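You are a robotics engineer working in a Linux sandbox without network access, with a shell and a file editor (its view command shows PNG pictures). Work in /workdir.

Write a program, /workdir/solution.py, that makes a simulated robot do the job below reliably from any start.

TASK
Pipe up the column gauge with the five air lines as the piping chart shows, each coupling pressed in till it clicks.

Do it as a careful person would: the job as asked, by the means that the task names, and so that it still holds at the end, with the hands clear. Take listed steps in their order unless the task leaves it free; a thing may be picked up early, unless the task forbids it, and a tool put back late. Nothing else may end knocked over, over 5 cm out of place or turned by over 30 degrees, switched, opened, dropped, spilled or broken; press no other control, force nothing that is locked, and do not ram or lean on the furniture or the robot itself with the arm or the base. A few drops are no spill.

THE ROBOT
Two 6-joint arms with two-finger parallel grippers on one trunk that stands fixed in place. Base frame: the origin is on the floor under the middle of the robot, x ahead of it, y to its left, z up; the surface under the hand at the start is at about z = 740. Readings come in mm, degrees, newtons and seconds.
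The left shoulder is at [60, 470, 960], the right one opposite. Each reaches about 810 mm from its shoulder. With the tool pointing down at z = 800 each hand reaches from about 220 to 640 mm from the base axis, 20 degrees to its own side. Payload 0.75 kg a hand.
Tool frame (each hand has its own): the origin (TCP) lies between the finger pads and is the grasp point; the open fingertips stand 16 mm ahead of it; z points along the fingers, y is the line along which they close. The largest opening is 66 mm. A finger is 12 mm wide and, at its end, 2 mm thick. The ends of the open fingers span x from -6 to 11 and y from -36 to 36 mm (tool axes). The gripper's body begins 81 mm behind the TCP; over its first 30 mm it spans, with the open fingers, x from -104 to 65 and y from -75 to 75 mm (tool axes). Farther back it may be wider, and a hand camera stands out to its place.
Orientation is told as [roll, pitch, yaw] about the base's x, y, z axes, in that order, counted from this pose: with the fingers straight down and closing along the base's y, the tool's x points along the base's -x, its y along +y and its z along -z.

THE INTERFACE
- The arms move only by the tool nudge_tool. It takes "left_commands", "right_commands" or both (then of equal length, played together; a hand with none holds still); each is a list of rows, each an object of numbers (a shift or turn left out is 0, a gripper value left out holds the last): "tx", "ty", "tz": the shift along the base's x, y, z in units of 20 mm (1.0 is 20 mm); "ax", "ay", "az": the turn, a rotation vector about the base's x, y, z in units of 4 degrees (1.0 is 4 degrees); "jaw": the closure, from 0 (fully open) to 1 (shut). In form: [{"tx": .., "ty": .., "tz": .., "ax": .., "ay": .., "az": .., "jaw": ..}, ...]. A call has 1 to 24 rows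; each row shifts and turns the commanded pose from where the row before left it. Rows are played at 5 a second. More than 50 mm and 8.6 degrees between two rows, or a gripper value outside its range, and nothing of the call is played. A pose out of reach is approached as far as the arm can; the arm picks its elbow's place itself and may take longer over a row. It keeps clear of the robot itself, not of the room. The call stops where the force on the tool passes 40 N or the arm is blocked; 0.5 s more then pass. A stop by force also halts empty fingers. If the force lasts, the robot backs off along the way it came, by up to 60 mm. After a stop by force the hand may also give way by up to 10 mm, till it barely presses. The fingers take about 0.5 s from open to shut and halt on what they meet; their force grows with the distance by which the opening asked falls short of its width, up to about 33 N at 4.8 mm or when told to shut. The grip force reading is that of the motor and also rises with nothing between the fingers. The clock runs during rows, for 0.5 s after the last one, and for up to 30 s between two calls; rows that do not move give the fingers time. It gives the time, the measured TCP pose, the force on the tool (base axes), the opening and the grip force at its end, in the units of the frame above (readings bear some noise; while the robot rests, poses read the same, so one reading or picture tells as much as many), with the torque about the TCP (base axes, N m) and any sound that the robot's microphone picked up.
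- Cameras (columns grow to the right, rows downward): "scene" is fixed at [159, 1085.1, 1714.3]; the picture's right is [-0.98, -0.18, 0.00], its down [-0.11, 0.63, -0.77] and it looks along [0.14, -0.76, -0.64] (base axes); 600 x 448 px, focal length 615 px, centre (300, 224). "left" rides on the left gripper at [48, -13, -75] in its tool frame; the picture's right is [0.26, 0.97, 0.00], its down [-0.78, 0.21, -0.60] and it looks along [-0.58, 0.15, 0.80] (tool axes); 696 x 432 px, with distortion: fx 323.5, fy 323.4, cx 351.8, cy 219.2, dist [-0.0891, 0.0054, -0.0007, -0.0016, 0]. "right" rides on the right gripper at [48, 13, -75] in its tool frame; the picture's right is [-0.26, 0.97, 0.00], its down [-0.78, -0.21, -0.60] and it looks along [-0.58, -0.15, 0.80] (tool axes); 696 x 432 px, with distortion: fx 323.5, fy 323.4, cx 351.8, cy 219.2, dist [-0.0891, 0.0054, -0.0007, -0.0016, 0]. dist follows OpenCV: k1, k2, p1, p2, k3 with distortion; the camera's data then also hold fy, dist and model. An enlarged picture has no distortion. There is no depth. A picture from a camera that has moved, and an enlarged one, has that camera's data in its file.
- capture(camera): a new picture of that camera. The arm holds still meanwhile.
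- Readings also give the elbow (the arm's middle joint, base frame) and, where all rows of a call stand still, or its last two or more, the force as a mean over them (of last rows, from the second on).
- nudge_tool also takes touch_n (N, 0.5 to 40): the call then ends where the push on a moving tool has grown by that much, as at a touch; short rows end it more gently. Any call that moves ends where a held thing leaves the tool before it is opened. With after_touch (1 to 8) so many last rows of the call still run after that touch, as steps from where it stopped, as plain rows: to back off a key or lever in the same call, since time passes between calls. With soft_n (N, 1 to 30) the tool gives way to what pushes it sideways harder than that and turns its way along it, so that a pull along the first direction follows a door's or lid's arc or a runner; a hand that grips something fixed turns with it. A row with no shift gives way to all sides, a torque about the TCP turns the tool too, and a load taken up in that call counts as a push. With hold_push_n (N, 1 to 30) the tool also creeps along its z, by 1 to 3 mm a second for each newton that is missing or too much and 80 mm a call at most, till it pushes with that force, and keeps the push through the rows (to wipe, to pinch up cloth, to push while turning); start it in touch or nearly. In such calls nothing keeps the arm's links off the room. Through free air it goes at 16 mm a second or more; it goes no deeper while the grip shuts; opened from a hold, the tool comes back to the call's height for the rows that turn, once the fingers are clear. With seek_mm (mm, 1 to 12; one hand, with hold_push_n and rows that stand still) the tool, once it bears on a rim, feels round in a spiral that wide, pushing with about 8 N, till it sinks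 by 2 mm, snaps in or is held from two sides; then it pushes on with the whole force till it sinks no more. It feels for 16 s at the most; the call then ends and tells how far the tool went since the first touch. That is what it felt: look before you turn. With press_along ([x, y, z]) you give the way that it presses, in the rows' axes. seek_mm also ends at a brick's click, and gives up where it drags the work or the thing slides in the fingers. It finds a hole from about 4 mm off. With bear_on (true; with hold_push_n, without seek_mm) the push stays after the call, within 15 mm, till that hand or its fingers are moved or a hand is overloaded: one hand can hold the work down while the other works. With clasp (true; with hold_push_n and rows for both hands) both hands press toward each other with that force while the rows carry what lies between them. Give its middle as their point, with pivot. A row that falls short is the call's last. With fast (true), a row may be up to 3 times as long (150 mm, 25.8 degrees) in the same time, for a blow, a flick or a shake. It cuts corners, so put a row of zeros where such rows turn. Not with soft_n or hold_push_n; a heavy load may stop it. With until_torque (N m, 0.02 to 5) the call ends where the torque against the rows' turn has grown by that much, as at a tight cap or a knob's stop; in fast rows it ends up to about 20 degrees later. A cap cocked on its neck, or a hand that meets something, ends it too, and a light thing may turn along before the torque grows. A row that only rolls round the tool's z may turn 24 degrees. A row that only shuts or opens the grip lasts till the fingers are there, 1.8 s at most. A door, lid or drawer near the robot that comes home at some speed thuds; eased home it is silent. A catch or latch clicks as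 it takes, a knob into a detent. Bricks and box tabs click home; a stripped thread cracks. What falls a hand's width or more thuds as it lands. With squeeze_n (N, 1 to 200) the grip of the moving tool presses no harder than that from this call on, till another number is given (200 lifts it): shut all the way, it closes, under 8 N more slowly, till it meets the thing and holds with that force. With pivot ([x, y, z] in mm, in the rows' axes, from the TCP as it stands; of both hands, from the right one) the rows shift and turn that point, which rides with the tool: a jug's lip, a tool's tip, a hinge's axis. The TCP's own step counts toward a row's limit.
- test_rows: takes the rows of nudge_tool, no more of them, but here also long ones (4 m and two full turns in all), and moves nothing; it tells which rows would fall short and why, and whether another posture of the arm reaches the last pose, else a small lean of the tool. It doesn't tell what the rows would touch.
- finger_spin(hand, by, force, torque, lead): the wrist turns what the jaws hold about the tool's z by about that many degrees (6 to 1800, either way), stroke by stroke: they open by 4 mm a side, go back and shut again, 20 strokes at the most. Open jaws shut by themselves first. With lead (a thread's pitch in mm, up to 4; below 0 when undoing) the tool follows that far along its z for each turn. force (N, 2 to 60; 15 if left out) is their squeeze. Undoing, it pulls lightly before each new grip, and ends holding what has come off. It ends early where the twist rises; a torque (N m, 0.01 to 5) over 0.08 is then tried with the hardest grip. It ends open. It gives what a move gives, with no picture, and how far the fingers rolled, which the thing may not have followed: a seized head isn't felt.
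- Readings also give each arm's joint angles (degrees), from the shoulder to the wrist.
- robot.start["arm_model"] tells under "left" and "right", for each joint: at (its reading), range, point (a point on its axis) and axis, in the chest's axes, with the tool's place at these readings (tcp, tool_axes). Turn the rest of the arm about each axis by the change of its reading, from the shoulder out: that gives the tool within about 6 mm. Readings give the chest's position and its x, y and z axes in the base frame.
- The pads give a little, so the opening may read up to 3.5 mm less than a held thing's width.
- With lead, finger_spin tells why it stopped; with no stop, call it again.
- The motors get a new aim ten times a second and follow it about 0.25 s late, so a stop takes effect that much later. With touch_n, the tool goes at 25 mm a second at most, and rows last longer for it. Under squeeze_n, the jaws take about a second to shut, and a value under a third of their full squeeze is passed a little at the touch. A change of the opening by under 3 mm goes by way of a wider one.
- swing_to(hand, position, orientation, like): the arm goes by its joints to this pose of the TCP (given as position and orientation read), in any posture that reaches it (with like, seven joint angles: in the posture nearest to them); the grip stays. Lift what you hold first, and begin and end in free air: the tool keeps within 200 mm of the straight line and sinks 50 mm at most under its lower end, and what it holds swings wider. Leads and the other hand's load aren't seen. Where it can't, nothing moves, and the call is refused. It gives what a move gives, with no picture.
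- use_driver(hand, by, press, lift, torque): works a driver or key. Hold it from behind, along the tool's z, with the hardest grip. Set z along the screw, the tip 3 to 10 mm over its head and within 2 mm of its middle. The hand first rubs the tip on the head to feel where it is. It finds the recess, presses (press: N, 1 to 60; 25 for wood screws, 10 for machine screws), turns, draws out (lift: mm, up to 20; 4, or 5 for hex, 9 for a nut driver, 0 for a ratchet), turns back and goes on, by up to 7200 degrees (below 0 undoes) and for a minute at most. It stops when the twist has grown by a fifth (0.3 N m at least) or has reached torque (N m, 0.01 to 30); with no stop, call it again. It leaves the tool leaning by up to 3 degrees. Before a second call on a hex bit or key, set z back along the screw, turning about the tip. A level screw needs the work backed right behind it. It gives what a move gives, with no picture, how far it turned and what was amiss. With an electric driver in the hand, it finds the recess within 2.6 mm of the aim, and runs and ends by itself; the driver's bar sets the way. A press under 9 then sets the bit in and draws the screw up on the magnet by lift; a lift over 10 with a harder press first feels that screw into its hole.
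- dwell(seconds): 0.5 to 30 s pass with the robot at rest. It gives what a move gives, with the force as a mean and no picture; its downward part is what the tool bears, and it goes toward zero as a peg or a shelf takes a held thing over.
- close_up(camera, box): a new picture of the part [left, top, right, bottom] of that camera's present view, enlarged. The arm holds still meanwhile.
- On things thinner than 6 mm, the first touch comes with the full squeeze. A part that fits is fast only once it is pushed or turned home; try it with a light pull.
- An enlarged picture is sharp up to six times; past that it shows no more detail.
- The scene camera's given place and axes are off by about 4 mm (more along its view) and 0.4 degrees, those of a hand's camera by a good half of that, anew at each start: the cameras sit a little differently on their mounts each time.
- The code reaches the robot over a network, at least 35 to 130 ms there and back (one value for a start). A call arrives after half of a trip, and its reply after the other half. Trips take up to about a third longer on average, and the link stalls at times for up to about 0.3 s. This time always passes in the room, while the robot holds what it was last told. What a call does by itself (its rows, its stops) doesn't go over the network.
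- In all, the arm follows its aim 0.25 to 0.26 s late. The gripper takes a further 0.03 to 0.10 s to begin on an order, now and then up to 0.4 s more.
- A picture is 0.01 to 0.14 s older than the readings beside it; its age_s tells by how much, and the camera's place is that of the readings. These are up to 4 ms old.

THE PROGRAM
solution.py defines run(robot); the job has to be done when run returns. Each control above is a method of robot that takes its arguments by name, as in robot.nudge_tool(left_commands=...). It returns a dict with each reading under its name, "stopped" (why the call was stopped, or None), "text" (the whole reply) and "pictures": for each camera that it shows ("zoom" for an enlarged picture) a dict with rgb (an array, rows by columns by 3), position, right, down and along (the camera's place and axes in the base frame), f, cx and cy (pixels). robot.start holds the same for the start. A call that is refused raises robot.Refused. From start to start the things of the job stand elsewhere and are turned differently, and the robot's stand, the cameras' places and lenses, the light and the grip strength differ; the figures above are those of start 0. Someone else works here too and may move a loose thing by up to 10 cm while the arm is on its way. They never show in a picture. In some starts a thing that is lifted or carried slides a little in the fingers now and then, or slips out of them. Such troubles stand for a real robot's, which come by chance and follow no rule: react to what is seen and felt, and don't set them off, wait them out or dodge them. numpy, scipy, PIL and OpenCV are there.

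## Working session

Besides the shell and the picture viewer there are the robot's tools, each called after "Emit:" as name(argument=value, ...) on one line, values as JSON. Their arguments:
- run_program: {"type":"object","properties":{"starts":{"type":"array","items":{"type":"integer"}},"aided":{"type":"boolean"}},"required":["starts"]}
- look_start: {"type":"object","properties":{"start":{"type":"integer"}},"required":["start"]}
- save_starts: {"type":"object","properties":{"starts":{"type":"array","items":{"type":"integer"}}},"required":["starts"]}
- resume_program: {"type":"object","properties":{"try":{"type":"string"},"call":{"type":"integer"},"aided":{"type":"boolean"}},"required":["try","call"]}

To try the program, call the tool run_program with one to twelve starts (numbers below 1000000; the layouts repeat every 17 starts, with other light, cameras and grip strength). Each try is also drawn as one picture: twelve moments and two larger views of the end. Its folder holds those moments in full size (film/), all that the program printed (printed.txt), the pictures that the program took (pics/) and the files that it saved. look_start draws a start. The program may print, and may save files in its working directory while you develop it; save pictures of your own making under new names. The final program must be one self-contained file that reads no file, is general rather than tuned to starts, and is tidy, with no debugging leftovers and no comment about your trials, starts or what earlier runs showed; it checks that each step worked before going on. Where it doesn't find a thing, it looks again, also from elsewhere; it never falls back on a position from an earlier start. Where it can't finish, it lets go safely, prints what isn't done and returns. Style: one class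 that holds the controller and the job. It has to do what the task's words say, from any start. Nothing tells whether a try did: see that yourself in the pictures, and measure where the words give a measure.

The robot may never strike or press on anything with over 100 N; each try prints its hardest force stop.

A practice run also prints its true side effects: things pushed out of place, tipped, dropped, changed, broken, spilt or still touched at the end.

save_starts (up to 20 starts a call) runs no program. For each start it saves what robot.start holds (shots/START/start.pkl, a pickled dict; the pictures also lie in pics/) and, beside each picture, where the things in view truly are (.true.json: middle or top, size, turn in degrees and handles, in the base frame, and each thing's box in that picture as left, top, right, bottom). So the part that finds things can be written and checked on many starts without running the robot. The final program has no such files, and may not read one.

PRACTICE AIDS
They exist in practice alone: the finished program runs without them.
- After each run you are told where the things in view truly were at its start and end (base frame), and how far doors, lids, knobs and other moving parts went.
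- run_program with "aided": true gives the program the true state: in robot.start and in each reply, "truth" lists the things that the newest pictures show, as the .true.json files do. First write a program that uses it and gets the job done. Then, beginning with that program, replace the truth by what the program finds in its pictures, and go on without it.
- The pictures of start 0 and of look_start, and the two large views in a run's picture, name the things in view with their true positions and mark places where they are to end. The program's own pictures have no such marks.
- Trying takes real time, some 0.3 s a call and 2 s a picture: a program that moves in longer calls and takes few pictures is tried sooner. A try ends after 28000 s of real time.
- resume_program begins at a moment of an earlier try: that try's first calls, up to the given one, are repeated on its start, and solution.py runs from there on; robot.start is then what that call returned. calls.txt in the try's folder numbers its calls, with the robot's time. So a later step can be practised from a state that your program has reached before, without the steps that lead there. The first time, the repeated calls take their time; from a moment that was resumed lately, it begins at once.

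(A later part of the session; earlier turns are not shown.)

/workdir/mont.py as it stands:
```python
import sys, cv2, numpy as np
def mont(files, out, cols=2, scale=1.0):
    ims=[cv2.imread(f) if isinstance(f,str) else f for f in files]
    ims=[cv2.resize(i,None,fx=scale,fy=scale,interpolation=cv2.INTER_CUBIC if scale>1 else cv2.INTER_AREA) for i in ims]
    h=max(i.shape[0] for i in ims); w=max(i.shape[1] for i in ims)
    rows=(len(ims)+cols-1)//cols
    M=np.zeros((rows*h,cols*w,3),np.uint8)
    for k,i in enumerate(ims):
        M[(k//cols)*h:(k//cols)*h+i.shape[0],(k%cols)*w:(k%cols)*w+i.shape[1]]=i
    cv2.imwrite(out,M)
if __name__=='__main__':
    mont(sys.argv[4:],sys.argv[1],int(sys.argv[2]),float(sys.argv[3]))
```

```bash
cd /workdir && cut -c1-220 runs/014_start4/log.txt
```

```text
ROW [585.6  28.8  -0.7  -1.2  -2.2   1.7   0.5  -2.6   0.8  -0.3  -1.6   2.2  -0.5   2.6   2.6] [9, 6] 0.1 0.6
SURVEY call 15 t=9 real 29 bla(360,191,-97 s1.00 c0.0 e4) bla(408,527,80 s0.96 c0.0 e5) blu(424,-334,-80 s1.00 c0.1 e10) blu(377,25,98 s0.95 c0.0 e9) yel(505,364,87 s1.00 c0.1 e8) yel(481,-193,-93 s1.00 c0.0 e7) red(415,
STEP left green [461.8 316.8] -> 3 cost 6.6 rank 0 lean 33 skew 0 az -15.7 ahead 130 drag None
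   lying 0.90 fit 0.93 [-1.7 12.6  0. ] [-0.3  1.   1.5] -0.4 clutter 0.00
   down miss [1.7 0.8 0.5] 0
   lying 0.95 fit 0.87 [ 3.2 -0.1  0. ] [ 1.2  0.5 -0.8] -0.1 clutter 0.07
   down miss [ 0.1 -0.2  1.4] 1
   touch [2.  0.7 0.5] True [-1.2, -0.8, 4.1]
   width 12.7
   held 0.78 [ 5.7 -0.7 14. ] [-0.7 59.8  0.5]
   nut 0.94 [16.9 16.9 -2.2] [ 2.7 -0.8  0.8]
   port off [17.1 14.6 -3.8]
   down miss [ 0.5  1.5 -0.6] 0
   drift 0.85 [ 0.2 -0.  -0.5] [ 0.5 -0.3  0. ]
   nut 0.86 [-0.5  0.6 -1. ] [ 3.4 -0.4  1.2]
   down miss [0.2 0.1 1.1] 0
   press False [ 1.7 -0.4 -8.6] [-1.9, 2.5, 3.4] [1.0, -0.4, -8.2] : it sank and bears again, or is held from two sides; the comm
   REACH call 39 left hand out of reach, approached as far as the arm can: row 4 (row 4: joint 2 at its end (1 is at the shoulder); short
   press on False [ 3.3 -0.9 -9.4] [-12.3, 10.5, 11.0]
   held 0.62 [ 6.  -0.9 11.8] [ 0.7 64.1 -0.4]
   down miss [ 0.2  1.  -9.8] 3
   drift 0.46 [0.2 0.1 1.2] [ 1.1 -0.3  0. ]
   nut 0.95 [1.1 1.4 0.9] [ 3.  -0.7  1.7]
   down miss [-0.1  0.2  1.5] 2
   REACH call 53 left hand out of reach, approached as far as the arm can: row 3 (row 3: joint 2 at its end (1 is at the shoulder); short
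   press False [ 7.3  2.4 -9. ] [-0.7, -0.1, 5.3] [5.4, 4.0, -9.0] 
   REACH call 54 left hand out of reach, approached as far as the arm can: row 1 (row 1: joint 2 at its end (1 is at the shoulder); short
   press on False [ 7.4  2.5 -9. ] [0.7, -2.3, 5.5]
   held 0.57 [ 4.2 -0.7 14.8] [-0.3 48.7  0.1]
   down miss [ 1.3  0.7 -2.6] 1
   drift 0.71 [-0.1 -0.1 -0.2] [ 0.1 -1.8 -0. ]
   nut 0.90 [-5.4 -0.7 -3.2] [2.9 0.5 0.3]
   REACH call 61 left hand out of reach, approached as far as the arm can: row 1 (row 1: joint 2 at its end (1 is at the shoulder); short
   REACH call 62 left hand out of reach, approached as far as the arm can: row 1 (row 1: joint 2 at its end (1 is at the shoulder); short
   REACH call 63 left hand out of reach, approached as far as the arm can: row 1 (row 1: joint 2 at its end (1 is at the shoulder); short
   REACH call 64 left hand out of reach, approached as far as the arm can: row 1 (row 1: joint 2 at its end (1 is at the shoulder); short
   REACH call 65 left hand out of reach, approached as far as the arm can: row 1 (row 1: joint 2 at its end (1 is at the shoulder); short
   REACH call 66 left hand out of reach, approached as far as the arm can: row 1 (row 1: joint 2 at its end (1 is at the shoulder); short
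   down miss [ 1.6 -3.9  0.6] 3
   REACH call 67 left hand out of reach, approached as far as the arm can: row 3 (row 3: joint 2 at its end (1 is at the shoulder); short
   press False [-0.6  2.7 -0.2] [1.2, -1.7, 3.4] None 
   held 0.75 [ 4.3 -0.7 14.1] [-0.3 46.9  0.1]
  PLUG FAILED 12.6
   travel True [ 0.4 -0.1 16.7] [-1.4  0.6  1.7] [56.8, 54.5, 0.0, 41.2, -9.3, 114.9, -19.5]
   REACH call 78 left hand out of reach, approached as far as the arm can: row 1 (row 1: joint 2 at its end (1 is at the shoulder); short
SURVEY call 89 t=116 real 369 bla(406,521,80 s1.00 c0.0 e11) bla(358,183,-97 s0.99 c0.0 e10) blu(425,-330,-83 s1.00 c0.0 e6) blu(379,24,100 s1.00 c0.1 e9) yel(504,359,88 s1.00 c0.1 e13) yel(482,-193,-93 s1.00 c0.0 e7) re
STEP left red [415.3 245.2] -> 2 cost 0.4 rank 8 lean 33 skew 0 az -5.7 ahead 130 drag None
   lying 0.99 fit 0.90 [-0.7 19.6  0. ] [-0.2  0.7  3.3] -0.4 clutter 0.00
   down miss [ 1.  -2.   1.5] 1
   lying 1.00 fit 0.90 [ 3.9 -1.4  0. ] [0.1 0.8 0.6] 0.5 clutter 0.00
   down miss [-0.5 -0.7  0.5] 0
   touch [ 1.1  0.1 -2.2] True [-0.9, 0.6, 2.3]
   width 12.8
   held 0.76 [ 7.  -0.8 14.4] [-0.4 58.6  0.2]
   nut 0.77 [13.1 16.9 -1. ] [ 3.1 -0.4  1.8]
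   port off [14.1 13.7 -2.8]
   down miss [0.2 0.  0.1] 0
   drift 0.69 [-0.1  0.   0.2] [ 0.2  0.1 -0. ]
   nut 0.99 [-0.2  1.8 -0.1] [ 3.  -0.3  1.9]
   down miss [0.6 0.3 1.2] 3
   press False [  1.1  -0.1 -11.3] [-2.4, 1.9, 2.2] [1.1, 0.0, -6.3] : it sank and bears again, or is held from two sides; the comm
   press on False [  6.6  -0.8 -15.2] [-12.4, 11.0, 16.9]
   held 0.67 [ 3.1 -0.8  9.1] [ 0.9 58.4 -0.5]
   down miss [-0.1 -2.2 -5.3] 3
   drift 0.36 [-1.2 -0.1  0.3] [ 1.2 -0.1  0. ]
   held 0.52 [ 1.1 -0.7 16.5] [ 0.6 47.2 -0.3]
   nut 0.98 [-0.7  0.4 -0.7] [ 3.  -0.2  2.3]
   down miss [ 0.5 -0.3 -0.9] 2
   press True [  3.5  -1.7 -16.3] [-1.6, 3.6, 1.2] [2.3, -0.5, -9.1] : it sank and bears again, or is held from two sides; the comm
SURVEY call 145 t=191 real 669 bla(359,190,-97 s1.00 c0.0 e4) bla(408,526,81 s0.96 c0.0 e6) blu(424,-333,-84 s1.00 c0.0 e9) blu(379,34,98 s1.00 c0.0 e2) yel(506,363,87 s1.00 c0.1 e9) yel(482,-192,-93 s1.00 c0.0 e7) red(3
STEP right red [ 367.6 -146.4] -> BORE cost 5.2 rank 8 lean 33 skew 0 az -5.7 ahead 130 drag None
   lying 1.00 fit 0.90 [ 2.2 -1.1  0. ] [0.3 0.4 3.6] -0.4 clutter 0.15
   down miss [-1.5 -0.5  0.5] 1
   lying 1.00 fit 0.85 [0.7 1.1 0. ] [0.4 0.2 0. ] -0.5 clutter 0.02
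   down miss [ 0.3 -0.4  0.4] 0
   touch [0.6 1.  0.1] True [-2.5, -1.4, -0.5]
   width 12.4
   travel True [ 2.7  2.3 16.5] [-0.1 -1.8  0.8] [56.5, 29.0, 0.0, 105.8, -83.9, 49.1, 124.4]
   held 0.74 [ 6.3 -2.1 15.8] [ 1.  60.3 -0.6]
   nut 0.34 [-14.8  -7.3   9.2] [-2.  -1.1 -6.9]
   nut 0.90 [ 14.  -13.5  -4.2] [ 2.4 -0.4 -3.8]
   port off [ 15.6 -12.2  -3. ]
   down miss [ 0.7 -0.4 -0.7] 1
   drift 0.72 [ 0.3  0.1 -0.7] [-0.3 -0.4 -0. ]
   nut 0.63 [ 2.1  0.7 -0.4] [ 1.9 -1.3 -2.1]
   down miss [ 0.  -0.4 -0.1] 0
   press True [ -1.3   0.2 -12.9] [-0.1, 0.3, 2.8] [-3.8, -0.5, -14.1] ): it sank and bears again, or is held from two sides; the com
SURVEY call 185 t=241 real 804 bla(359,190,-98 s1.00 c0.0 e4) bla(408,526,81 s0.94 c0.0 e6) blu(424,-328,-84 s1.00 c0.0 e7) blu(379,27,98 s0.95 c0.0 e8) yel(505,364,87 s1.00 c0.0 e8) yel(481,-193,-93 s1.00 c0.0 e7) gre(3
STEP left yellow [505.3 364.1] -> 1 cost 0.0 rank 8 lean 33 skew 0 az -0.7 ahead 130 drag None
   lying 1.00 fit 0.98 [-4.  14.3  0. ] [-0.2  0.2  2.2] 0.3 clutter 0.05
   down miss [ 2.2 -0.9  6.1] 3
   lying 1.00 fit 0.97 [ 4.  -0.8  0. ] [0.4 1.  0.3] 0.2 clutter 0.05
   down miss [1.6 0.5 1.2] 3
   touch [ 1.1 -1.  -1.7] False [-3.5, 1.0, 4.3]
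   width 12.6
   held 0.65 [ 8.4 -0.8 15.2] [-0.2 58.1  0.1]
   nut 0.86 [13.3 17.3 -0.3] [ 3.1 -0.9  1.3]
   port off [13.9 14.5 -2.5]
   down miss [-0.9  0.5 -1.5] 0
   drift 0.76 [0.  0.  0.2] [-0.   0.8  0. ]
   nut 0.91 [-0.6  1.3  0.3] [ 2.9 -0.9  2.1]
   down miss [ 0.  -1.2  2.5] 3
   press True [  1.4  -0.6 -12.7] [-0.2, 1.2, 3.4] [0.7, -0.1, -9.3] : it sank and bears again, or is held from two sides; the comm
SURVEY call 233 t=300 real 956 bla(359,189,-97 s1.00 c0.0 e5) bla(408,526,80 s0.97 c0.0 e6) blu(422,-333,-84 s1.00 c0.1 e9) blu(378,34,98 s1.00 c0.0 e3) yel(500,-181,-82 s0.58 c0.6 e5) gre(435,-249,-123 s1.00 c0.2 e4) gr
STEP left green [328.3 121.5] -> 3 cost 25.9 rank 0 lean 33 skew 0 az -30.7 ahead 130 drag None
   lying 1.00 fit 0.89 [1.4 6.1 0. ] [1.  0.2 3.2] 1.9 clutter 0.00
   down miss [-0.4  0.4 -1.4] 0
   lying 1.00 fit 0.95 [1.5 0.3 0. ] [1.3 0.1 3.4] 1.3 clutter 0.00
   down miss [ 0.7 -0.4  1. ] 0
   touch [ 0.7  0.5 -3. ] False [-5.3, 5.5, 6.2]
   width 12.8
   travel True [ 6.3 -3.2 17. ] [-0.6 -1.  -1.8] [57.9, 39.8, 0.0, 84.4, -89.0, 21.4, 102.9]
   held 0.86 [ 7.8 -0.9 13.6] [ 0.7 59.4 -0.4]
   nut 0.88 [22.4 14.5 -0. ] [ 2.6 -2.2  1.4]
   port off [22.1 11.7 -2.5]
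   down miss [ 1.5  1.7 -0.6] 0
   drift 0.90 [-0.1  0.   0.3] [ 0.1  0.3 -0. ]
   nut 0.90 [-2.   2.6 -1.7] [ 2.4 -1.6  1.4]
   down miss [ 0.3 -0.   2.2] 1
   press True [-0.5 -0.4 -9.6] [0.2, -1.2, 3.8] [-0.9, 0.5, -6.3] : it sank and bears again, or is held from two sides; the comm
SURVEY call 270 t=353 real 1089 bla(359,190,-97 s1.00 c0.0 e4) bla(408,527,80 s0.97 c0.0 e5) blu(379,33,99 s1.00 c0.0 e2) blu(422,-333,-82 s1.00 c0.0 e9) yel(497,-182,-83 s1.00 c0.1 e7) gre(444,-260,-107 s1.00 c0.0 e5)
STEP right green [ 444.5 -260.2] -> WIDTH cost 1.7 rank 8 lean 33 skew 0 az -15.7 ahead 130 drag None
   lying 1.00 fit 0.86 [ 3.8 -6.   0. ] [-0.3  0.4 -0.3] 1.2 clutter 0.05
   down miss [-0.5  1.  -0.8] 0
   lying 1.00 fit 0.83 [ 1.1 -0.4  0. ] [-0.2  0.9  0.8] 1.0 clutter 0.00
   down miss [-0.6 -0.2  1.2] 0
   touch [ 2.6  2.1 -0.2] False [-2.0, -1.6, 5.8]
   width 12.9
   travel True [ 7.4  0.3 16.9] [-0.8 -1.2 -1.6] [39.8, 15.9, 0.0, 130.0, -96.9, 46.2, 138.6]
   held 0.73 [ 8.7 -2.1 16.9] [ 0.2 59.3 -0.1]
   nut 0.90 [ 16.7 -14.    0.4] [ 2.  -2.  -3.8]
   port off [ 16.1 -11.8  -1.4]
   down miss [-1.1 -0.3 -1.9] 2
   drift 0.73 [ 0.1  0.  -0.3] [-0.2  0.  -0. ]
   nut 0.90 [1.6 0.4 0.2] [ 2.2 -1.1 -4.3]
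   down miss [-0.3  0.2  0.4] 1
   press False [  2.    0.2 -10.2] [-6.0, -1.3, 3.4] [0.8, -0.3, -8.2] ): it sank and bears again, or is held from two sides; the com
   press on False [  6.4  -1.  -16.2] [-12.4, -4.7, 19.2]
   held 0.66 [ 5.5 -1.9 10.5] [-1.1 54.6  0.5]
   down miss [ 0.9 -0.1 -1.8] 3
   drift 0.41 [0.4 0.1 1.8] [-1.7 -1.  -0. ]
   held 0.84 [ 5.3 -1.9 12.5] [-1.5 40.8  0.6]
   nut 0.87 [-0.9  0.8 -1. ] [ 1.8 -1.  -5.2]
   down miss [-0.3 -1.6  2.1] 3
   press False [ 15.    2.1 -12.2] [1.4, 0.2, 1.3] [8.8, 0.2, -9.6] ): it sank and bears again, or is held from two sides; the com
   press on False [ 26.1   0.4 -19.8] [-9.4, -3.7, 22.7]
   held 0.29 [13.2 -2.8 19.3] [ 2.  64.6 -1.4]
  PLUG FAILED 12.3
SURVEY call 336 t=443 real 1315 bla(406,520,80 s1.00 c0.0 e12) bla(358,182,-97 s0.99 c0.0 e11) blu(380,24,99 s1.00 c0.1 e9) blu(422,-329,-81 s0.40 c0.3 e6) yel(498,-184,-83 s1.00 c0.1 e6) gre(421,-423,-40 s0.51 c0.0 e13)
STEP right yellow [ 497.5 -183.7] -> RING cost 14.7 rank 0 lean 33 skew 6 az -10.7 ahead 130 drag None
   lying 0.98 fit 0.84 [ 4.1 -5.5  0. ] [-0.1  0.5  1.5] 3.2 clutter 0.05
   down miss [-0.7 -0.5 -0.3] 0
   lying 0.99 fit 0.95 [0.9 0.2 0. ] [ 0.3 -0.8 -1.2] 2.9 clutter 0.00
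   down miss [-0.2 -0.4  0.3] 0
   touch [ 0.1  0.2 -1.2] True [-4.6, -4.7, 0.7]
   width 12.8
   travel True [ 1.8 -0.9 21. ] [-0.8 -0.2 -2.8] [49.9, 21.1, 0.0, 118.3, -84.7, 49.4, 128.7]
   held 0.73 [ 6.5 -2.  15.6] [ 0.1 57.4 -0.1]
   nut 0.67 [ 18.  -14.9  -2.8] [ 2.1 -1.5  0.1]
   port off [ 17.3 -16.5  -4. ]
   down miss [-1.  -0.7 -0.7] 0
   drift 0.81 [ 0.2  0.  -0.4] [-0.1  0.2 -0. ]
   nut 0.70 [-0.6  5.1  1.9] [ 2.5 -3.3 -3.1]
   down miss [0.8 1.2 2.1] 3
   press True [  1.3   0.4 -13.2] [-4.5, -2.4, 2.3] [1.2, 0.0, -9.1] ): it sank and bears again, or is held from two sides; the com
SURVEY call 376 t=490 real 1393 bla(359,190,-97 s1.00 c0.0 e4) bla(408,527,80 s0.95 c0.0 e5) blu(379,26,100 s0.96 c0.0 e8) blu(422,-332,-81 s0.48 c0.3 e8) gre(420,-414,-40 s0.87 c0.0 e8)
STEP right green [ 420.  -413.9] -> WIDTH cost 17.2 rank 0 lean 33 skew 0 az -30.7 ahead 130 drag None
   lying 1.00 fit 0.84 [ 9.6 -9.   0. ] [ 0.9 -0.3 -3. ] -1.1 clutter 0.02
   down miss [-0.8 -0.2  0.1] 0
   lying 1.00 fit 0.82 [ 3.9 -1.7  0. ] [-0.7  0.3  2.5] -1.1 clutter 0.00
   down miss [0.6 0.7 1.3] 3
   touch [-0.8 -0.8 -0. ] True [1.7, -0.4, 2.8]
   width 12.7
   held 0.72 [ 6.9 -2.  15.1] [ 0.6 58.7 -0.3]
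   nut 0.92 [ 13.3 -14.4  -2.6] [ 0.9 -1.7 -4. ]
   port off [ 13.3 -12.   -3.8]
   down miss [-0.4 -1.2 -1.3] 0
   drift 0.91 [ 0.2 -0.  -0.3] [-0.2 -0.1 -0. ]
   nut 0.91 [-0.2  0.8  1. ] [ 1.2 -1.3 -1.4]
   down miss [ 0.2 -0.7  0.1] 2
   press True [  0.1  -0.5 -14. ] [-4.3, -0.9, 3.5] [0.0, -0.1, -6.4] ): it sank and bears again, or is held from two sides; the com
SURVEY call 419 t=543 real 1481 bla(359,190,-98 s1.00 c0.0 e4) bla(408,526,80 s0.96 c0.0 e6) blu(422,-334,-82 s1.00 c0.0 e9) blu(379,26,100 s0.95 c0.0 e8)
STEP left black [359.3 190.4] -> A cost 1.5 rank 8 lean 33 skew 0 az 19.3 ahead 130 drag None
   lying 0.83 fit 0.82 [ 4. -3.  0.] [-0.7  0.9  1.6] -1.4 clutter 0.00
   down miss [ 0.3 -1.1  1.8] 0
   lying 0.59 fit 0.95 [ 0.5 -0.4  0. ] [2.1 0.1 1.6] 1.3 clutter 0.00
   down miss [-0.7  0.3 -0.7] 0
   touch [ 1.9  0.7 -1.2] True [-2.5, 1.8, 5.7]
   width 12.9
   held 0.82 [ 7.5 -0.7 13.4] [-0.5 61.4  0.3]
   nut 0.92 [11.4 18.6  3.8] [ 3.1 -0.9  0.5]
   port off [11.9 16.9  1.1]
   down miss [-0.8 -1.1  0.3] 0
   drift 0.85 [ 0.1 -0.  -0.3] [ 0.2 -0.4  0. ]
   nut 1.00 [-1.2 -0.4  0.6] [ 3.1 -0.6  1.6]
   down miss [ 0.4  0.1 -1.4] 0
   press True [ -0.4  -0.5 -12.6] [-2.3, 0.4, 3.8] [0.2, 0.1, -8.1] : it sank and bears again, or is held from two sides; the comm
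SURVEY call 455 t=585 real 1544 bla(412,497,153 s1.00 c0.0 e6) blu(422,-334,-81 s1.00 c0.0 e9) blu(380,34,100 s1.00 c0.0 e4)
STEP left black [411.9 496.6] -> BLOW cost 14.2 rank 0 lean 33 skew -12 az 29.3 ahead 130 drag None
   lying 1.00 fit 0.85 [-5.9  5.4  0. ] [-0.6 -0.5  2.6] -1.0 clutter 0.00
   down miss [-1.7 -0.2  0.3] 0
   lying 1.00 fit 0.81 [4.  1.5 0. ] [-0.6  0.2  0.6] 0.2 clutter 0.00
   down miss [-0.9  0.   0.7] 3
   touch [ 1.8 -0.6 -0.5] False [0.2, -0.4, 5.6]
   width 12.7
   held 0.57 [ 6.3 -0.7 15.4] [-0.4 60.4  0.2]
   nut 1.00 [ 6.5 18.8  3.9] [ 3.6 -0.   0.7]
   port off [ 7.7 16.8  1. ]
   down miss [-0.8 -1.2 -0.7] 1
   drift 0.70 [ 0.1 -0.  -0.4] [ 0.2 -0.4  0. ]
   nut 0.99 [-0.4  0.5  1. ] [ 3.6 -0.5  1.2]
   down miss [-0.2  0.7  1.6] 3
   press True [  0.   -0.2 -13.2] [-4.0, -0.7, 5.4] [-1.3, 0.7, -13.2] : it sank and bears again, or is held from two sides; the comm
SURVEY call 500 t=636 real 1626 blu(422,-334,-82 s1.00 c0.1 e9) blu(379,34,100 s1.00 c0.0 e4)
STEP left blue [379.2  34.1] -> (array([376.9, 141.3]), 95) cost 52.0 rank 0 lean 0 skew 0
   lying 1.00 fit 0.98 [2.4 9.6 0. ] [ 0.2 -0.4  1. ] -0.4 clutter 0.10
   down miss [ 0.  -1.2 -0.8] 0
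   lying 1.00 fit 0.88 [1.9 0.7 0. ] [ 0.5 -1.2 -0.3] 0.7 clutter 0.00
   down miss [ 0.4  0.1 -0.9] 0
   touch [-0.4 -0.2  0.2] True [-3.3, 3.2, 0.7]
   width 12.8
SURVEY call 529 t=670 real 1672 blu(414,-229,-92 s1.00 c0.1 e6) blu(373,122,92 s0.93 c0.0 e10)
STEP left blue [373.1 121.7] -> B cost 25.7 rank 0 lean 33 skew 0 az 14.3 ahead 130 drag [415.3 420.8]
   lying 1.00 fit 0.93 [ 0.2 19.1  0. ] [-0.1 -0.   4.7] 0.0 clutter 0.00
   down miss [-0.1 -0.8  2.9] 2
   lying 0.99 fit 0.95 [ 4.1 -0.4  0. ] [-0.2 -0.6 -0.2] -0.1 clutter 0.00
   down miss [ 0.  -2.3  0.6] 3
   touch [-0.6  0.3 -2.4] True [-0.6, 0.1, 1.1]
   width 12.9
   held 0.76 [ 6.2 -0.7 15.6] [ 0.4 59.5 -0.2]
   nut 1.00 [11.  18.5  2.9] [ 3.3 -1.   0.9]
   port off [11.8 16.2 -0.3]
   down miss [-1.1  0.1  0. ] 0
   drift 0.71 [ 0.1 -0.  -0.4] [ 0.2 -0.4 -0. ]
   nut 1.00 [-0.6  0.5  0.8] [ 2.8 -0.6  0.9]
   down miss [-0.3  0.7 -0.8] 0
   press True [  1.   -0.3 -12.2] [-1.6, 0.0, 3.0] [1.4, 0.3, -6.4] : it sank and bears again, or is held from two sides; the comm
SURVEY call 572 t=724 real 1761 blu(431,161,161 s1.00 c0.0 e8)
STEP left blue [430.7 160.7] -> (array([411.4, 100.8]), -135) cost 51.2 rank 0 lean 18 skew 0
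   lying 1.00 fit 0.90 [ 1.1 11.4  0. ] [ 0.5 -0.8  2.7] -0.7 clutter 0.13
   down miss [ 1.5 -0.6  0.5] 1
   lying 1.00 fit 0.91 [1.7 1.1 0. ] [ 0.7 -0.5  1.2] -0.4 clutter 0.32
   down miss [-0.8  0.5  0.6] 1
   touch [ 1.3 -0.6 -1.4] True [-3.7, 1.2, 0.6]
   width 12.8
SURVEY call 603 t=761 real 1817 blu(404,89,-161 s0.95 c0.0 e11)
STEP left blue [404.1  89.2] -> (array([376.9, 141.3]), -147) cost 51.4 rank 0 lean 18 skew 0
   lying 1.00 fit 0.93 [ 2.4 14.   0. ] [ 0.6 -0.1  3.3] 0.6 clutter 0.00
   down miss [ 1.1 -0.9  1.3] 0
   lying 1.00 fit 0.89 [1.  0.1 0. ] [ 0.3  0.3 -0.2] 0.5 clutter 0.00
   down miss [ 0.5 -0.2 -0.6] 0
   touch [ 0.8 -1.  -1.1] False [-4.5, 5.1, 6.6]
   width 12.6
SURVEY call 632 t=795 real 1864 blu(371,131,-174 s1.00 c0.2 e12)
STEP left blue [371.  131.1] -> AIR cost 3.1 rank 0 lean 33 skew 0 az 4.3 ahead 130 drag None
   lying 1.00 fit 0.91 [ 3.4 13.2  0. ] [ 0.4 -0.2  2.5] 1.2 clutter 0.00
   down miss [-0.5  0.3 -0.4] 0
   lying 1.00 fit 0.97 [1.2 0.9 0. ] [ 1.5 -0.1  4.2] 0.9 clutter 0.00
   down miss [ 0.4 -0.7  1.9] 0
   touch [-0.3  1.1 -2.9] False [-4.1, 3.2, 4.9]
   width 12.9
   travel True [ 6.7 -4.  18. ] [-0.1 -1.6 -1.9] [54.8, 28.0, 0.0, 107.2, -86.8, 45.9, 124.6]
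   held 0.76 [ 7.4 -0.8 13.8] [-0.1 60.2  0. ]
   nut 0.88 [14.3 17.   1.8] [ 2.9 -1.3  2.8]
   port off [15.7 12.9 -0.9]
   down miss [-1.9  0.5 -0.9] 0
   drift 0.74 [-0.1  0.1  0.2] [-0.1 -0.1 -0. ]
   nut 0.79 [0.  2.5 0.2] [ 4.  -1.5  3.3]
   down miss [ 0.1 -0.6  0.1] 3
   press True [ -1.5  -0.2 -12.3] [-4.2, 0.9, 4.7] [-2.1, -0.4, -13.7] : it sank and bears again, or is held from two sides; the comm
SURVEY call 673 t=846 real 1951
RESULT 10 misses 0 2
```

View /workdir/runs/014_start4/film.png

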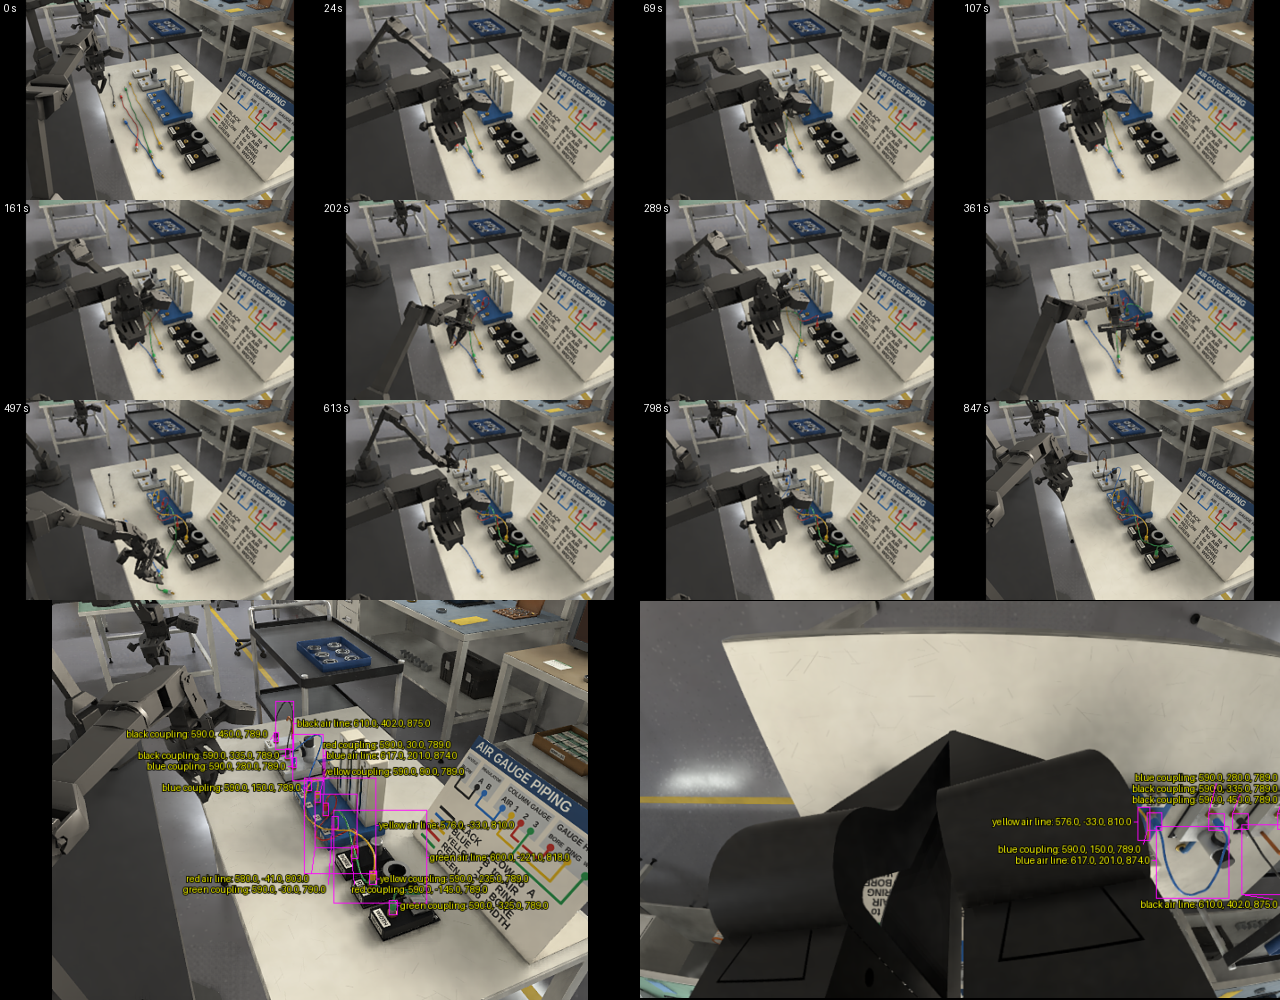

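```bash
cd /workdir; cut -c1-200 runs/014_start0/log.txt | grep -v -e 'down miss' -e 'width' -e 'port off'; ls runs/014_start0 | grep -v -e fit -e state | tr '\n' ' '
```

```text
ROW [534.3 -18.    0.2   3.2  -0.9  -3.4   0.1   1.1   0.9  -0.7  -0.8   2.9  -0.1  -1.1   1.4] [9, 7] 0.0 1.0
SURVEY call 15 t=8 real 29 bla(313,68,-97 s0.88 c0.0 e9) bla(368,410,70 s0.77 c0.0 e10) blu(374,-360,-82 s0.95 c0.3 e5) blu(323,-3,89 s0.95 c0.1 e5) yel(434,213,88 s0.96 c0.1 e7) yel(405,-344,-96 s0.9
STEP left red [355.3 233.1] -> 2 cost 5.0 rank 8 lean 33 skew 0 az -9.8 ahead 130 drag None
   lying 0.73 fit 0.96 [-1.8 -3.8  0. ] [ 1.   0.8 -3.4] -2.8 clutter 0.65
   lying 0.76 fit 0.84 [-1.7  0.2  0. ] [ 1.2  1.7 -1.5] -0.6 clutter 0.15
   touch [ 1.1 -1.7  1.6] False [-0.3, -0.6, 1.4]
   held 0.70 [ 9.5  0.5 16.8] [ 0.5 57.1 -0.3]
   nut 1.00 [ 4.8  3.8 -5.3] [-4.9  2.5  3.2]
   drift 0.65 [-0.3  0.1  1. ] [-0.6 -3.2  0. ]
   nut 0.96 [ 0.2 -1.   1. ] [-4.6  2.5  3.7]
   press True [  1.9  -0.7 -14.4] [-2.7, 3.6, 1.6] [0.4, -0.2, -6.9] : it sank and bears again, or is held from two sides; the comm
SURVEY call 56 t=64 real 221 bla(418,-46,179 s0.99 c0.7 e9) bla(406,61,136 s0.88 c0.3 e5) blu(321,4,90 s0.94 c0.1 e9) blu(374,-361,-83 s0.93 c0.2 e4) yel(406,-347,-94 s0.95 c0.1 e5) yel(434,214,89 s0.
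STEP right red [ 301.9 -177.5] -> BORE cost 2.6 rank 8 lean 33 skew 0 az -4.8 ahead 130 drag None
   lying 1.00 fit 0.88 [4.3 0.9 0. ] [ 0.2 -0.1  2.6] -1.5 clutter 0.27
   lying 0.88 fit 0.67 [-1.5 -0.2  0. ] [1.5 1.8 0.5] -1.5 clutter 0.00
   touch [-1.2 -1.  -1.7] False [-2.3, -3.7, 1.5]
   held 0.59 [ 7.3  4.1 12.1] [ 0.2 55.5 -0.1]
   nut 0.60 [ 9.1 -3.3 -1.1] [ 0.5 -6.5 -2.5]
   drift 0.67 [-0.  -0.2  0.7] [-1.1  3.2  0. ]
   nut 0.38 [ 2.  -1.2  4.2] [-1.  -8.6 -3.7]
   press True [ 2.9 -1.7 -8.6] [-2.7, -2.0, 4.5] [2.1, -0.9, -10.0] ): it sank and bears again, or is held from two sides; the com
SURVEY call 95 t=108 real 352 bla(394,-50,174 s1.00 c0.0 e8) bla(404,63,148 s0.92 c0.0 e3) blu(323,-2,90 s0.97 c0.0 e6) blu(374,-361,-84 s0.94 c0.3 e4) yel(434,214,90 s0.94 c0.1 e7) yel(406,-347,-94 s
STEP left yellow [434.1 213.6] -> 1 cost 2.2 rank 8 lean 33 skew 0 az 0.2 ahead 130 drag None
   lying 0.69 fit 0.93 [-0.6 -6.2  0. ] [ 1.3  1.2 -2.2] -1.1 clutter 0.43
   lying 0.75 fit 0.93 [-0.5  1.3  0. ] [-0.2  1.1 -1.8] -0.8 clutter 0.08
   touch [-1.8  2.5  0.3] True [-1.5, 1.6, 0.9]
   held 0.73 [ 5.   0.6 17.1] [ 0.5 55.7 -0.3]
   nut 0.87 [ 4.1  5.2 -6.8] [-4.8  1.9  3.8]
   drift 0.81 [-0.1  0.1  0.2] [-0.5 -0.2  0. ]
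   nut 0.92 [ 0.3 -1.2  1.4] [-4.9  1.5  4. ]
   press True [  1.9   0.9 -14.7] [-2.1, 2.2, 1.3] [0.6, -0.4, -8.9] : it sank and bears again, or is held from two sides; the comm
SURVEY call 131 t=149 real 466 bla(396,-51,167 s1.00 c0.0 e6) bla(394,69,143 s0.95 c0.0 e7) blu(324,2,90 s0.97 c0.0 e7) blu(374,-361,-83 s0.93 c0.2 e4) yel(415,-318,-90 s0.96 c0.1 e1) gre(297,-73,157 
STEP right yellow [ 415.1 -317.6] -> RING cost 1.6 rank 8 lean 33 skew 0 az -4.8 ahead 130 drag None
   lying 0.69 fit 0.88 [ 0.  -2.4  0. ] [ 1.4 -1.   4.8] 0.4 clutter 0.17
   lying 0.74 fit 0.73 [-1.8  1.9  0. ] [ 1.7 -1.5 -1.6] -0.9 clutter 0.00
   touch [-0.8  0.2 -3.4] False [-1.5, -0.5, 1.4]
   held 0.75 [ 8.6  3.5 15.1] [-0.  58.9  0. ]
   nut 0.71 [ 9.5 -3.2 -0. ] [ 2.3 -1.4 -1.7]
   drift 0.76 [ 0.2  0.  -0.5] [-0.3  0.1 -0. ]
   nut 0.68 [-2.   0.6  2.1] [ 2.7 -3.3 -4.5]
   press False [ 1.6 -0.2 -9.8] [-4.7, -1.5, 3.3] [1.8, 0.3, -8.1] ): it sank and bears again, or is held from two sides; the com
   press on True [  4.3  -0.2 -15.2] [-17.1, -6.7, 23.7]
SURVEY call 170 t=194 real 617 bla(392,-56,147 s1.00 c0.0 e6) bla(394,71,131 s0.88 c0.0 e7) blu(323,-3,90 s0.97 c0.1 e6) blu(375,-361,-84 s0.94 c0.3 e4) gre(298,-75,153 s1.00 c0.3 e6) gre(472,250,91 s
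STEP left green [471.6 249.7] -> 3 cost 20.5 rank 0 lean 33 skew -12 az -19.8 ahead 130 drag None
   lying 0.95 fit 0.98 [ 1.1 -4.9  0. ] [-0.4 -0.2 -3.8] 1.1 clutter 0.27
   lying 0.93 fit 0.98 [-0.3  3.1  0. ] [-0.4 -0.8 -0.9] 0.9 clutter 0.00
   touch [-1.2  1.  -0.3] True [-1.0, 0.0, 1.3]
   held 0.74 [ 9.1  0.5 18.5] [ 0.1 54.2 -0. ]
   nut 0.85 [ 7.5  1.9 -5. ] [-4.2  2.   4.3]
   drift 0.74 [-0.1  0.   0.5] [-0.1  0.8  0. ]
   nut 0.70 [ 0.1 -0.9  1.5] [-4.   1.7  4.3]
   press False [  1.1   0.1 -10. ] [-2.5, 2.2, 2.1] [0.9, 0.0, -8.1] : it sank and bears again, or is held from two sides; the comm
   press on False [  6.2  -2.4 -12.8] [-10.7, 12.0, 17.4]
   held 0.42 [ 8.9  0.6 18.3] [ 1.7 75.  -1.3]
  PLUG FAILED 12.8
   travel True [ 2.3 -3.6 22.8] [-1.7  0.9  1.5] [63.1, 48.5, 0.0, 51.2, -17.2, 106.6, -35.4]
SURVEY call 220 t=254 real 799 bla(392,-57,153 s1.00 c0.0 e5) bla(395,68,133 s0.97 c0.0 e6) blu(375,-363,-83 s0.97 c0.2 e4) blu(326,-1,89 s0.81 c0.8 e3) gre(299,-77,157 s1.00 c0.2 e5) gre(323,95,66 s0
STEP right green [322.8  94.7] -> 3 cost 24.5 rank 0 lean 33 skew 6 az 0.2 ahead 130 drag None
   lying 0.95 fit 0.89 [ 3.6 -3.2  0. ] [0.5 0.2 1.2] -3.8 clutter 0.22
   REACH call 224 right hand out of reach, approached as far as the arm can: row 2 (row 2: joint 6 at its end (1 is at the shoulder); shor
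   REACH call 225 right hand out of reach, approached as far as the arm can: row 1 (row 1: joint 6 at its end (1 is at the shoulder); shor
   REACH call 226 right hand out of reach, approached as far as the arm can: row 1 (row 1: joint 6 at its end (1 is at the shoulder); shor
   REACH call 227 right hand out of reach, approached as far as the arm can: row 1 (row 1: joint 6 at its end (1 is at the shoulder); shor
   REACH call 228 right hand out of reach, approached as far as the arm can: row 1 (row 1: joint 6 at its end (1 is at the shoulder); shor
   REACH call 229 right hand out of reach, approached as far as the arm can: row 1 (row 1: joint 6 at its end (1 is at the shoulder); shor
   REACH call 230 right hand out of reach, approached as far as the arm can: row 1 (row 1: joint 6 at its end (1 is at the shoulder); shor
  PICK FAILED
SURVEY call 243 t=278 real 840 bla(392,-58,153 s1.00 c0.0 e5) bla(394,67,133 s0.91 c0.0 e6) blu(375,-363,-83 s0.94 c0.3 e4) blu(325,4,89 s0.85 c0.5 e7) gre(299,-74,157 s1.00 c0.2 e5) gre(322,94,66 s1.
STEP right green [299.2 -74.5] -> WIDTH cost 32.2 rank 8 lean 33 skew 0 az -19.8 ahead 130 drag [ 326.  -508.7]
   lying 1.00 fit 0.69 [3.7 1.2 0. ] [ 0.9 -0.5  1.5] -0.4 clutter 0.32
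   lying 1.00 fit 0.65 [0.4 2.6 0. ] [ 1.5 -0.7  2.5] -0.8 clutter 0.05
   touch [ 1.  -1.  -3.2] False [-3.7, -3.7, 5.5]
   held 0.69 [ 9.   3.6 14.6] [-0.2 59.   0.1]
   nut 0.69 [ 6.2 -2.9  0.9] [ 2.7 -3.5  1.9]
   drift 0.76 [ 0.1 -0.  -0.1] [ 0.2  0.4 -0. ]
   nut 0.71 [1.8 3.3 2.3] [ 2.2 -3.2  1.9]
   press True [  1.   -0.2 -13.4] [-2.3, 0.9, 3.6] [0.1, 0.3, -8.0] ): it sank and bears again, or is held from two sides; the com
SURVEY call 281 t=331 real 1023 bla(360,-59,104 s1.00 c0.0 e6) bla(404,18,112 s0.95 c0.0 e5) blu(327,-3,87 s0.96 c0.0 e2) blu(374,-362,-82 s0.95 c0.2 e4) gre(412,-25,96 s0.98 c0.4 e6)
STEP right green [411.6 -25.1] -> 3 cost 21.2 rank 0 lean 33 skew 0 az 0.2 ahead 130 drag None
   lying 0.99 fit 0.95 [ 5.4 -2.4  0. ] [-0.  -2.2  7.7] 0.8 clutter 0.58
   lying 0.88 fit 0.83 [2.5 0.8 0. ] [ 0.2 -0.5 -2.9] -0.6 clutter 0.08
   touch [-0.  -0.5 -4.3] False [-2.2, -2.3, 1.2]
   held 0.59 [ 8.2  3.6 13.3] [-0.3 57.7  0.2]
   nut 0.13 [-9.5 -1.4 12.4] [-6.2  1.1  0.4]
   nut 0.82 [ 8.6 -3.4 -3.5] [ 2.6 -0.5 -1.7]
   drift 0.72 [-0.2 -0.   0.1] [ 0.1 -0.6 -0. ]
   nut 0.60 [-1.7  0.9  2. ] [ 2.8  1.  -3.9]
   press False [  1.1   0.7 -10.1] [-1.8, -1.2, 2.5] [-0.1, 0.3, -8.7] ): it sank and bears again, or is held from two sides; the com
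   press on False [  3.8   1.6 -11.8] [-19.3, -15.6, 22.4]
   held 0.50 [ 8.6  3.9 10.2] [-0.3 64.5  0.2]
   drift 0.34 [ 0.3 -0.1  0.5] [-1.7 -0.7  0. ]
   held 0.68 [ 8.   4.  11.1] [-1.4 51.   0.7]
   nut 0.84 [0.2 0.9 0.4] [ 3.   0.6 -3.1]
   press False [ -0.9   1.  -10.6] [-0.9, -2.0, 1.1] [-3.0, -0.3, -10.3] ): it sank and bears again, or is held from two sides; the com
   press on False [  4.4   2.2 -16.1] [-13.3, -10.9, 20.7]
   held 0.30 [ 3.3  3.3 13.4] [ 1.3 65.4 -0.8]
  PLUG FAILED 12.6
   STOP call 329 stopped in row 3 (right hand): the force on the tool passed its limit at 40 N (the readings are from after the
   STOP call 330 stopped in row 4 (right hand): the held thing left the tool; the commanded pose is now the measured one
SURVEY call 344 t=409 real 1316 bla(368,-27,76 s0.97 c0.0 e5) bla(349,-63,128 s0.94 c0.0 e7) blu(328,-4,86 s1.00 c0.1 e6) blu(375,-363,-82 s0.95 c0.4 e4)
STEP left blue [327.5  -3.8] -> (array([358.8, 131.4]), 92) cost 52.6 rank 0 lean 0 skew 0
   lying 1.00 fit 0.95 [-3.1 -2.5  0. ] [ 0.3 -1.5  4. ] -2.5 clutter 0.32
   lying 0.89 fit 0.92 [1.4 2.2 0. ] [ 1.2 -0.8 -1.5] -1.9 clutter 0.17
   touch [-0.2  0.7  2.2] True [-0.3, 3.0, 0.5]
SURVEY call 374 t=444 real 1370 bla(367,-27,71 s0.95 c0.0 e4) bla(351,-64,127 s0.84 c0.2 e4) blu(357,134,82 s1.00 c0.1 e5) blu(351,-224,-88 s0.83 c0.1 e6)
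STEP right blue [ 351.2 -224.5] -> AIR cost 11.4 rank 32 lean 33 skew 0 az 30.2 ahead 130 drag None
   lying 0.70 fit 0.93 [ 1.3 -1.2  0. ] [ 1.1 -1.2  3.8] 2.1 clutter 0.13
   lying 0.83 fit 0.84 [-0.6  1.6  0. ] [ 0.4 -1.4 -1.1] 3.1 clutter 0.00
   touch [-0.4 -0.1 -3.8] False [-4.2, -2.8, 6.4]
   held 0.53 [ 9.9  4.  11.9] [ 1.2 55.8 -0.7]
   nut 0.75 [ 9.5 -2.1 -2.8] [ 2.6  1.4 -1.9]
   drift 0.65 [-0.2 -0.3  0.8] [-1.   1.2  0. ]
   nut 0.81 [-2.2  0.3  0.6] [ 1.6  1.2 -2.3]
   press False [ 0.2  0.1 -8.2] [-3.1, -5.0, -0.4] [0.6, 0.6, -8.2] ): it sank and bears again, or is held from two sides; the com
   REACH call 397 right hand out of reach, approached as far as the arm can: row 4 (row 4: joint 2 at its end (1 is at the shoulder); shor
   press on False [ 2.4  1.7 -9.4] [-10.7, -11.3, 10.9]
   held 0.62 [ 9.6  3.7 11.8] [-0.6 64.2  0.3]
   drift 0.67 [-0.6 -0.   1.2] [-0.1 -4.7 -0. ]
   nut 0.80 [0.9 0.4 0.7] [ 2.6  1.1 -1.4]
   press False [ 0.9  1.2 -9.6] [-1.2, -2.4, 2.7] [0.8, 0.7, -8.6] ): it sank and bears again, or is held from two sides; the com
   REACH call 412 right hand out of reach, approached as far as the arm can: row 4 (row 4: joint 2 at its end (1 is at the shoulder); shor
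   press on False [  2.5   2.3 -10.4] [-11.9, -14.4, 13.8]
   held 0.54 [ 9.8  3.8 10.9] [-0.9 67.6  0.7]
   drift 0.63 [-0.1  0.   0.8] [-0.7 -2.  -0. ]
   nut 0.76 [-5.7 -0.7  3. ] [ 1.   0.  -5.2]
   REACH call 425 right hand out of reach, approached as far as the arm can: row 3 (row 3: joint 2 at its end (1 is at the shoulder); shor
   press False [  5.6   0.8 -14.9] [5.3, 9.5, 6.4] [3.7, 0.3, -8.1] 
   REACH call 426 right hand out of reach, approached as far as the arm can: row 2 (row 2: joint 2 at its end (1 is at the shoulder); shor
   press on True [  5.6   0.8 -16.9] [-2.4, 0.8, 11.6]
   STOP call 428 stopped in row 3 (right hand): the force on the tool passed its limit at 43 N (the readings are from after the
SURVEY call 440 t=534 real 1529 bla(351,-57,139 s1.00 c0.0 e6) bla(378,-20,71 s0.91 c0.0 e3) blu(287,140,-162 s1.00 c0.2 e8)
STEP left blue [287.2 140.3] -> B cost 2.9 rank 24 lean 33 skew 0 az 5.2 ahead 130 drag None
   lying 1.00 fit 0.86 [ 5.7 -6.9  0. ] [1.3 0.5 2.5] -0.3 clutter 0.02
   lying 1.00 fit 0.79 [ 1.4 -0.5  0. ] [1.3 0.4 0.6] -0.0 clutter 0.00
   touch [ 0.1 -0.1  0.3] True [0.6, 0.9, -0.7]
   held 0.62 [ 6.5  0.3 14.3] [ 0.8 57.7 -0.4]
   nut 0.99 [ 6.9 11.3 -6.1] [-4.7  1.   2.7]
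   drift 0.90 [-0.2  0.1  0.5] [-0.3  0.5  0. ]
   nut 0.21 [-3.7 -3.2  1.1] [-4.8  0.3 10.8]
   press True [ -0.2  -0.4 -12.8] [-1.7, 1.2, 3.7] [-0.1, -0.2, -9.1] : it sank and bears again, or is held from two sides; the comm
SURVEY call 483 t=583 real 1606 bla(352,-57,140 s1.00 c0.0 e6) bla(378,-21,70 s0.92 c0.0 e4)
STEP right black [351.6 -56.9] -> (array([429.3, -28.3]), -8) cost 54.8 rank 0 lean 33 skew 0
   lying 1.00 fit 0.68 [ 5.3 -3.   0. ] [-0.2  0.6  3.1] -0.9 clutter 0.00
   lying 0.61 fit 0.23 [-1.   0.6  0. ] [ 1.6 -1.5  1.1] 5.1 clutter 0.00
   touch [1.3 2.  5. ] False [-0.6, 0.1, 0.9]
   touch [0.7 1.1 0.1] False [-1.4, -0.8, 3.6]
SURVEY call 514 t=626 real 1672 bla(477,-194,-61 s0.74 c0.0 e6)
STEP right black [ 477.  -193.5] -> (array([358.9,  91.4]), 40) cost 55.9 rank 0 lean 33 skew 0
   lying 0.89 fit 0.71 [ 0.7 -3.   0. ] [1.8 2.7 7.2] -5.1 clutter 0.00
  PICK FAILED
SURVEY call 530 t=643 real 1697 bla(409,-14,-35 s0.99 c0.0 e5) bla(476,-193,-60 s0.70 c0.0 e7)
STEP left black [409.4 -13.8] -> BLOW cost 26.0 rank 8 lean 33 skew 0 az 25.2 ahead 130 drag [392.6 491.5]
  PICK FAILED
SURVEY call 548 t=666 real 1726 bla(408,-13,-36 s0.88 c0.0 e7) bla(476,-191,-60 s0.75 c0.0 e7)
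STEP left black [407.9 -12.9] -> BLOW cost 55.9 rank 8 lean 33 skew 0 az 25.2 ahead 130 drag [392.6 491.5]
  PICK FAILED
SURVEY call 568 t=693 real 1759 bla(475,-191,-61 s0.68 c0.0 e8) bla(409,-11,-35 s0.96 c0.0 e7)
RESULT 7 misses 4 2
calls.txt film film.png log.txt lost534.jpg lost552.jpg map015.jpg map056.jpg map095.jpg map131.jpg map170.jpg map220.jpg map243.jpg map281.jpg map344.jpg map374.jpg map440.jpg map483.jpg map514.jpg map530.jpg map548.jpg map568.jpg pics printed.txt scene201.jpg scene328.jpg solution.py 
```

```bash
cd /workdir && grep -n seek runs/014_start4/calls.txt | cut -c1-250 | head -20; grep -n seek runs/014_start0/calls.txt | cut -c1-200 | head -20; sed -n 110,120p runs/014_start4/calls.txt | cut -c1-300; cat base.py | head -70
```

```text
110 145.5 s nudge_tool
111 146.4 s nudge_tool
112 147.3 s nudge_tool
113 148.1 s nudge_tool
114 149.0 s nudge_tool
115 161.2 s nudge_tool
116 163.4 s nudge_tool
117 165.0 s nudge_tool
118 165.2 s close_up
119 166.7 s nudge_tool
120 167.7 s nudge_tool
import numpy as np, cv2, pickle, time
from scipy.spatial.transform import Rotation as Rot
np.set_printoptions(precision=1,suppress=True,linewidth=170)
R0=np.diag([-1.,1,-1])
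def rv(v): return Rot.from_rotvec(np.radians(v)).as_matrix()
def logr(R): return np.degrees(Rot.from_matrix(R).as_rotvec())
def Ry(a): return rv([0,a,0])
def Rz(a): return rv([0,0,a])
def ori2R(o): return Rot.from_euler('xyz',o,degrees=True).as_matrix()@R0
def R2ori(R): return Rot.from_matrix(R@R0).as_euler('xyz',degrees=True)
SG={'left':-1,'right':1}
def shoulder(h): return np.array([60,-470.*SG[h],960])
def fk(h,q):
    s=SG[h]; B=Rz(s*q[0])
    w=shoulder(h)+B@(Ry(q[1])@[60,0,300]+Ry(q[1]+q[3])@[0,0,300])
    R=B@Ry(q[1]+q[3])@Rz(s*q[4])@Ry(q[5])@Rz(s*q[6])
    return w+199.7*R[:,2],R
LO=np.array([-175,-104,0,2,-175,-105,-175.]);HI=np.array([175,70,0,178,175,126,175.])
def ik(h,p,R):
    s=SG[h]; w=p-199.7*R[:,2]-shoulder(h)
    az=np.degrees(np.arctan2(w[1],w[0])); r=np.hypot(w[0],w[1]); d=np.hypot(r,w[2]); L1=np.hypot(60,300); L2=300
    if d>L1+L2-1: return []
    el=np.degrees(np.arctan2(r,w[2]))
    q2=el-np.degrees(np.arccos((L1**2+d*d-L2**2)/(2*L1*d)))-11.31
    f=el+np.degrees(np.arccos((L2**2+d*d-L1**2)/(2*L2*d)))
    M=(Rz(az)@Ry(f)).T@R
    out=[]
    for sg in (1,-1):
        b=sg*np.degrees(np.arccos(np.clip(M[2,2],-1,1)))
        a=np.degrees(np.arctan2(sg*M[1,2],sg*M[0,2])); c=np.degrees(np.arctan2(sg*M[2,1],-sg*M[2,0]))
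        q=np.array([s*az,q2,0,f-q2,s*a,b,s*c])
        if np.all(q>=LO) and np.all(q<=HI): out.append(q)
    return out
def Rpick(yaw,lean):
    a=np.array([np.cos(np.radians(yaw)),np.sin(np.radians(yaw)),0]); l=np.radians(lean)
    z=np.sin(l)*a+np.cos(l)*np.array([0,0,-1.]); x=np.cos(l)*a+np.sin(l)*np.array([0,0,1.])
    return np.array([x,np.cross(z,x),z]).T
def Rins(az,theta):
    return Rz(az)@Ry(-theta)@R0
class Dev:
    def __init__(s,robot):
        s.r=robot; s.last=robot.start; s.log=[('start',{},robot.start)]
        s.cmd={h:s.pose(h) for h in SG}
    def call(s,name,**k):
        r=getattr(s.r,name)(**k)
        if 'left_position' in r: s.last=r
        s.log.append((name,k,r)); return r
    def save(s,n='log.pkl'): pickle.dump(s.log,open(n,'wb'))
    def pose(s,h): return np.array(s.last[h+'_position'],float),ori2R(s.last[h+'_orientation'])
    def q(s,h): return np.array(s.last[h+'_joint angles'],float)
    def rows(s,h,poses,jaw=None,**k):
        p,R=s.cmd[h]; rows=[]
        for p2,R2 in poses:
            t=(p2-p)/20; a=logr(R2@R.T)/4
            row=dict(tx=float(t[0]),ty=float(t[1]),tz=float(t[2]),ax=float(a[0]),ay=float(a[1]),az=float(a[2]))
            if jaw is not None: row['jaw']=jaw
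            rows.append(row); p,R=p2,R2
        for i in range(0,len(rows),24):
            r=s.call('nudge_tool',**{h+'_commands':rows[i:i+24]},**k)
            if r['stopped']:
                print('STOP',r['stopped']); s.cmd[h]=s.pose(h); return r
        s.cmd[h]=(p,R); return r
    def line(s,h,p2,R2=None,step=30,astep=7,hold=0,**k):
        p,R=s.cmd[h]; p2=np.array(p2,float)
        if R2 is None: R2=R
        a=logr(R2@R.T); n=int(max(1,np.ceil(np.linalg.norm(p2-p)/step),np.ceil(np.linalg.norm(a)/astep)))
        return s.rows(h,[(p+(p2-p)*i/n,rv(a*i/n)@R) for i in range(1,n+1)]+[(p2,R2)]*hold,**k)
    def rel(s,h,d,**k): return s.line(h,s.cmd[h][0]+d,**k)
    def err(s,h):
        p,R=s.pose(h); return np.r_[p-s.cmd[h][0],logr(R@s.cmd[h][1].T)]
```

```bash
cd /workdir && python3 mont.py v/m.jpg 1 1 runs/014_start0/map015.jpg runs/014_start0/map056.jpg runs/014_start0/map344.jpg runs/014_start0/map530.jpg
```

```text
(no output)
```

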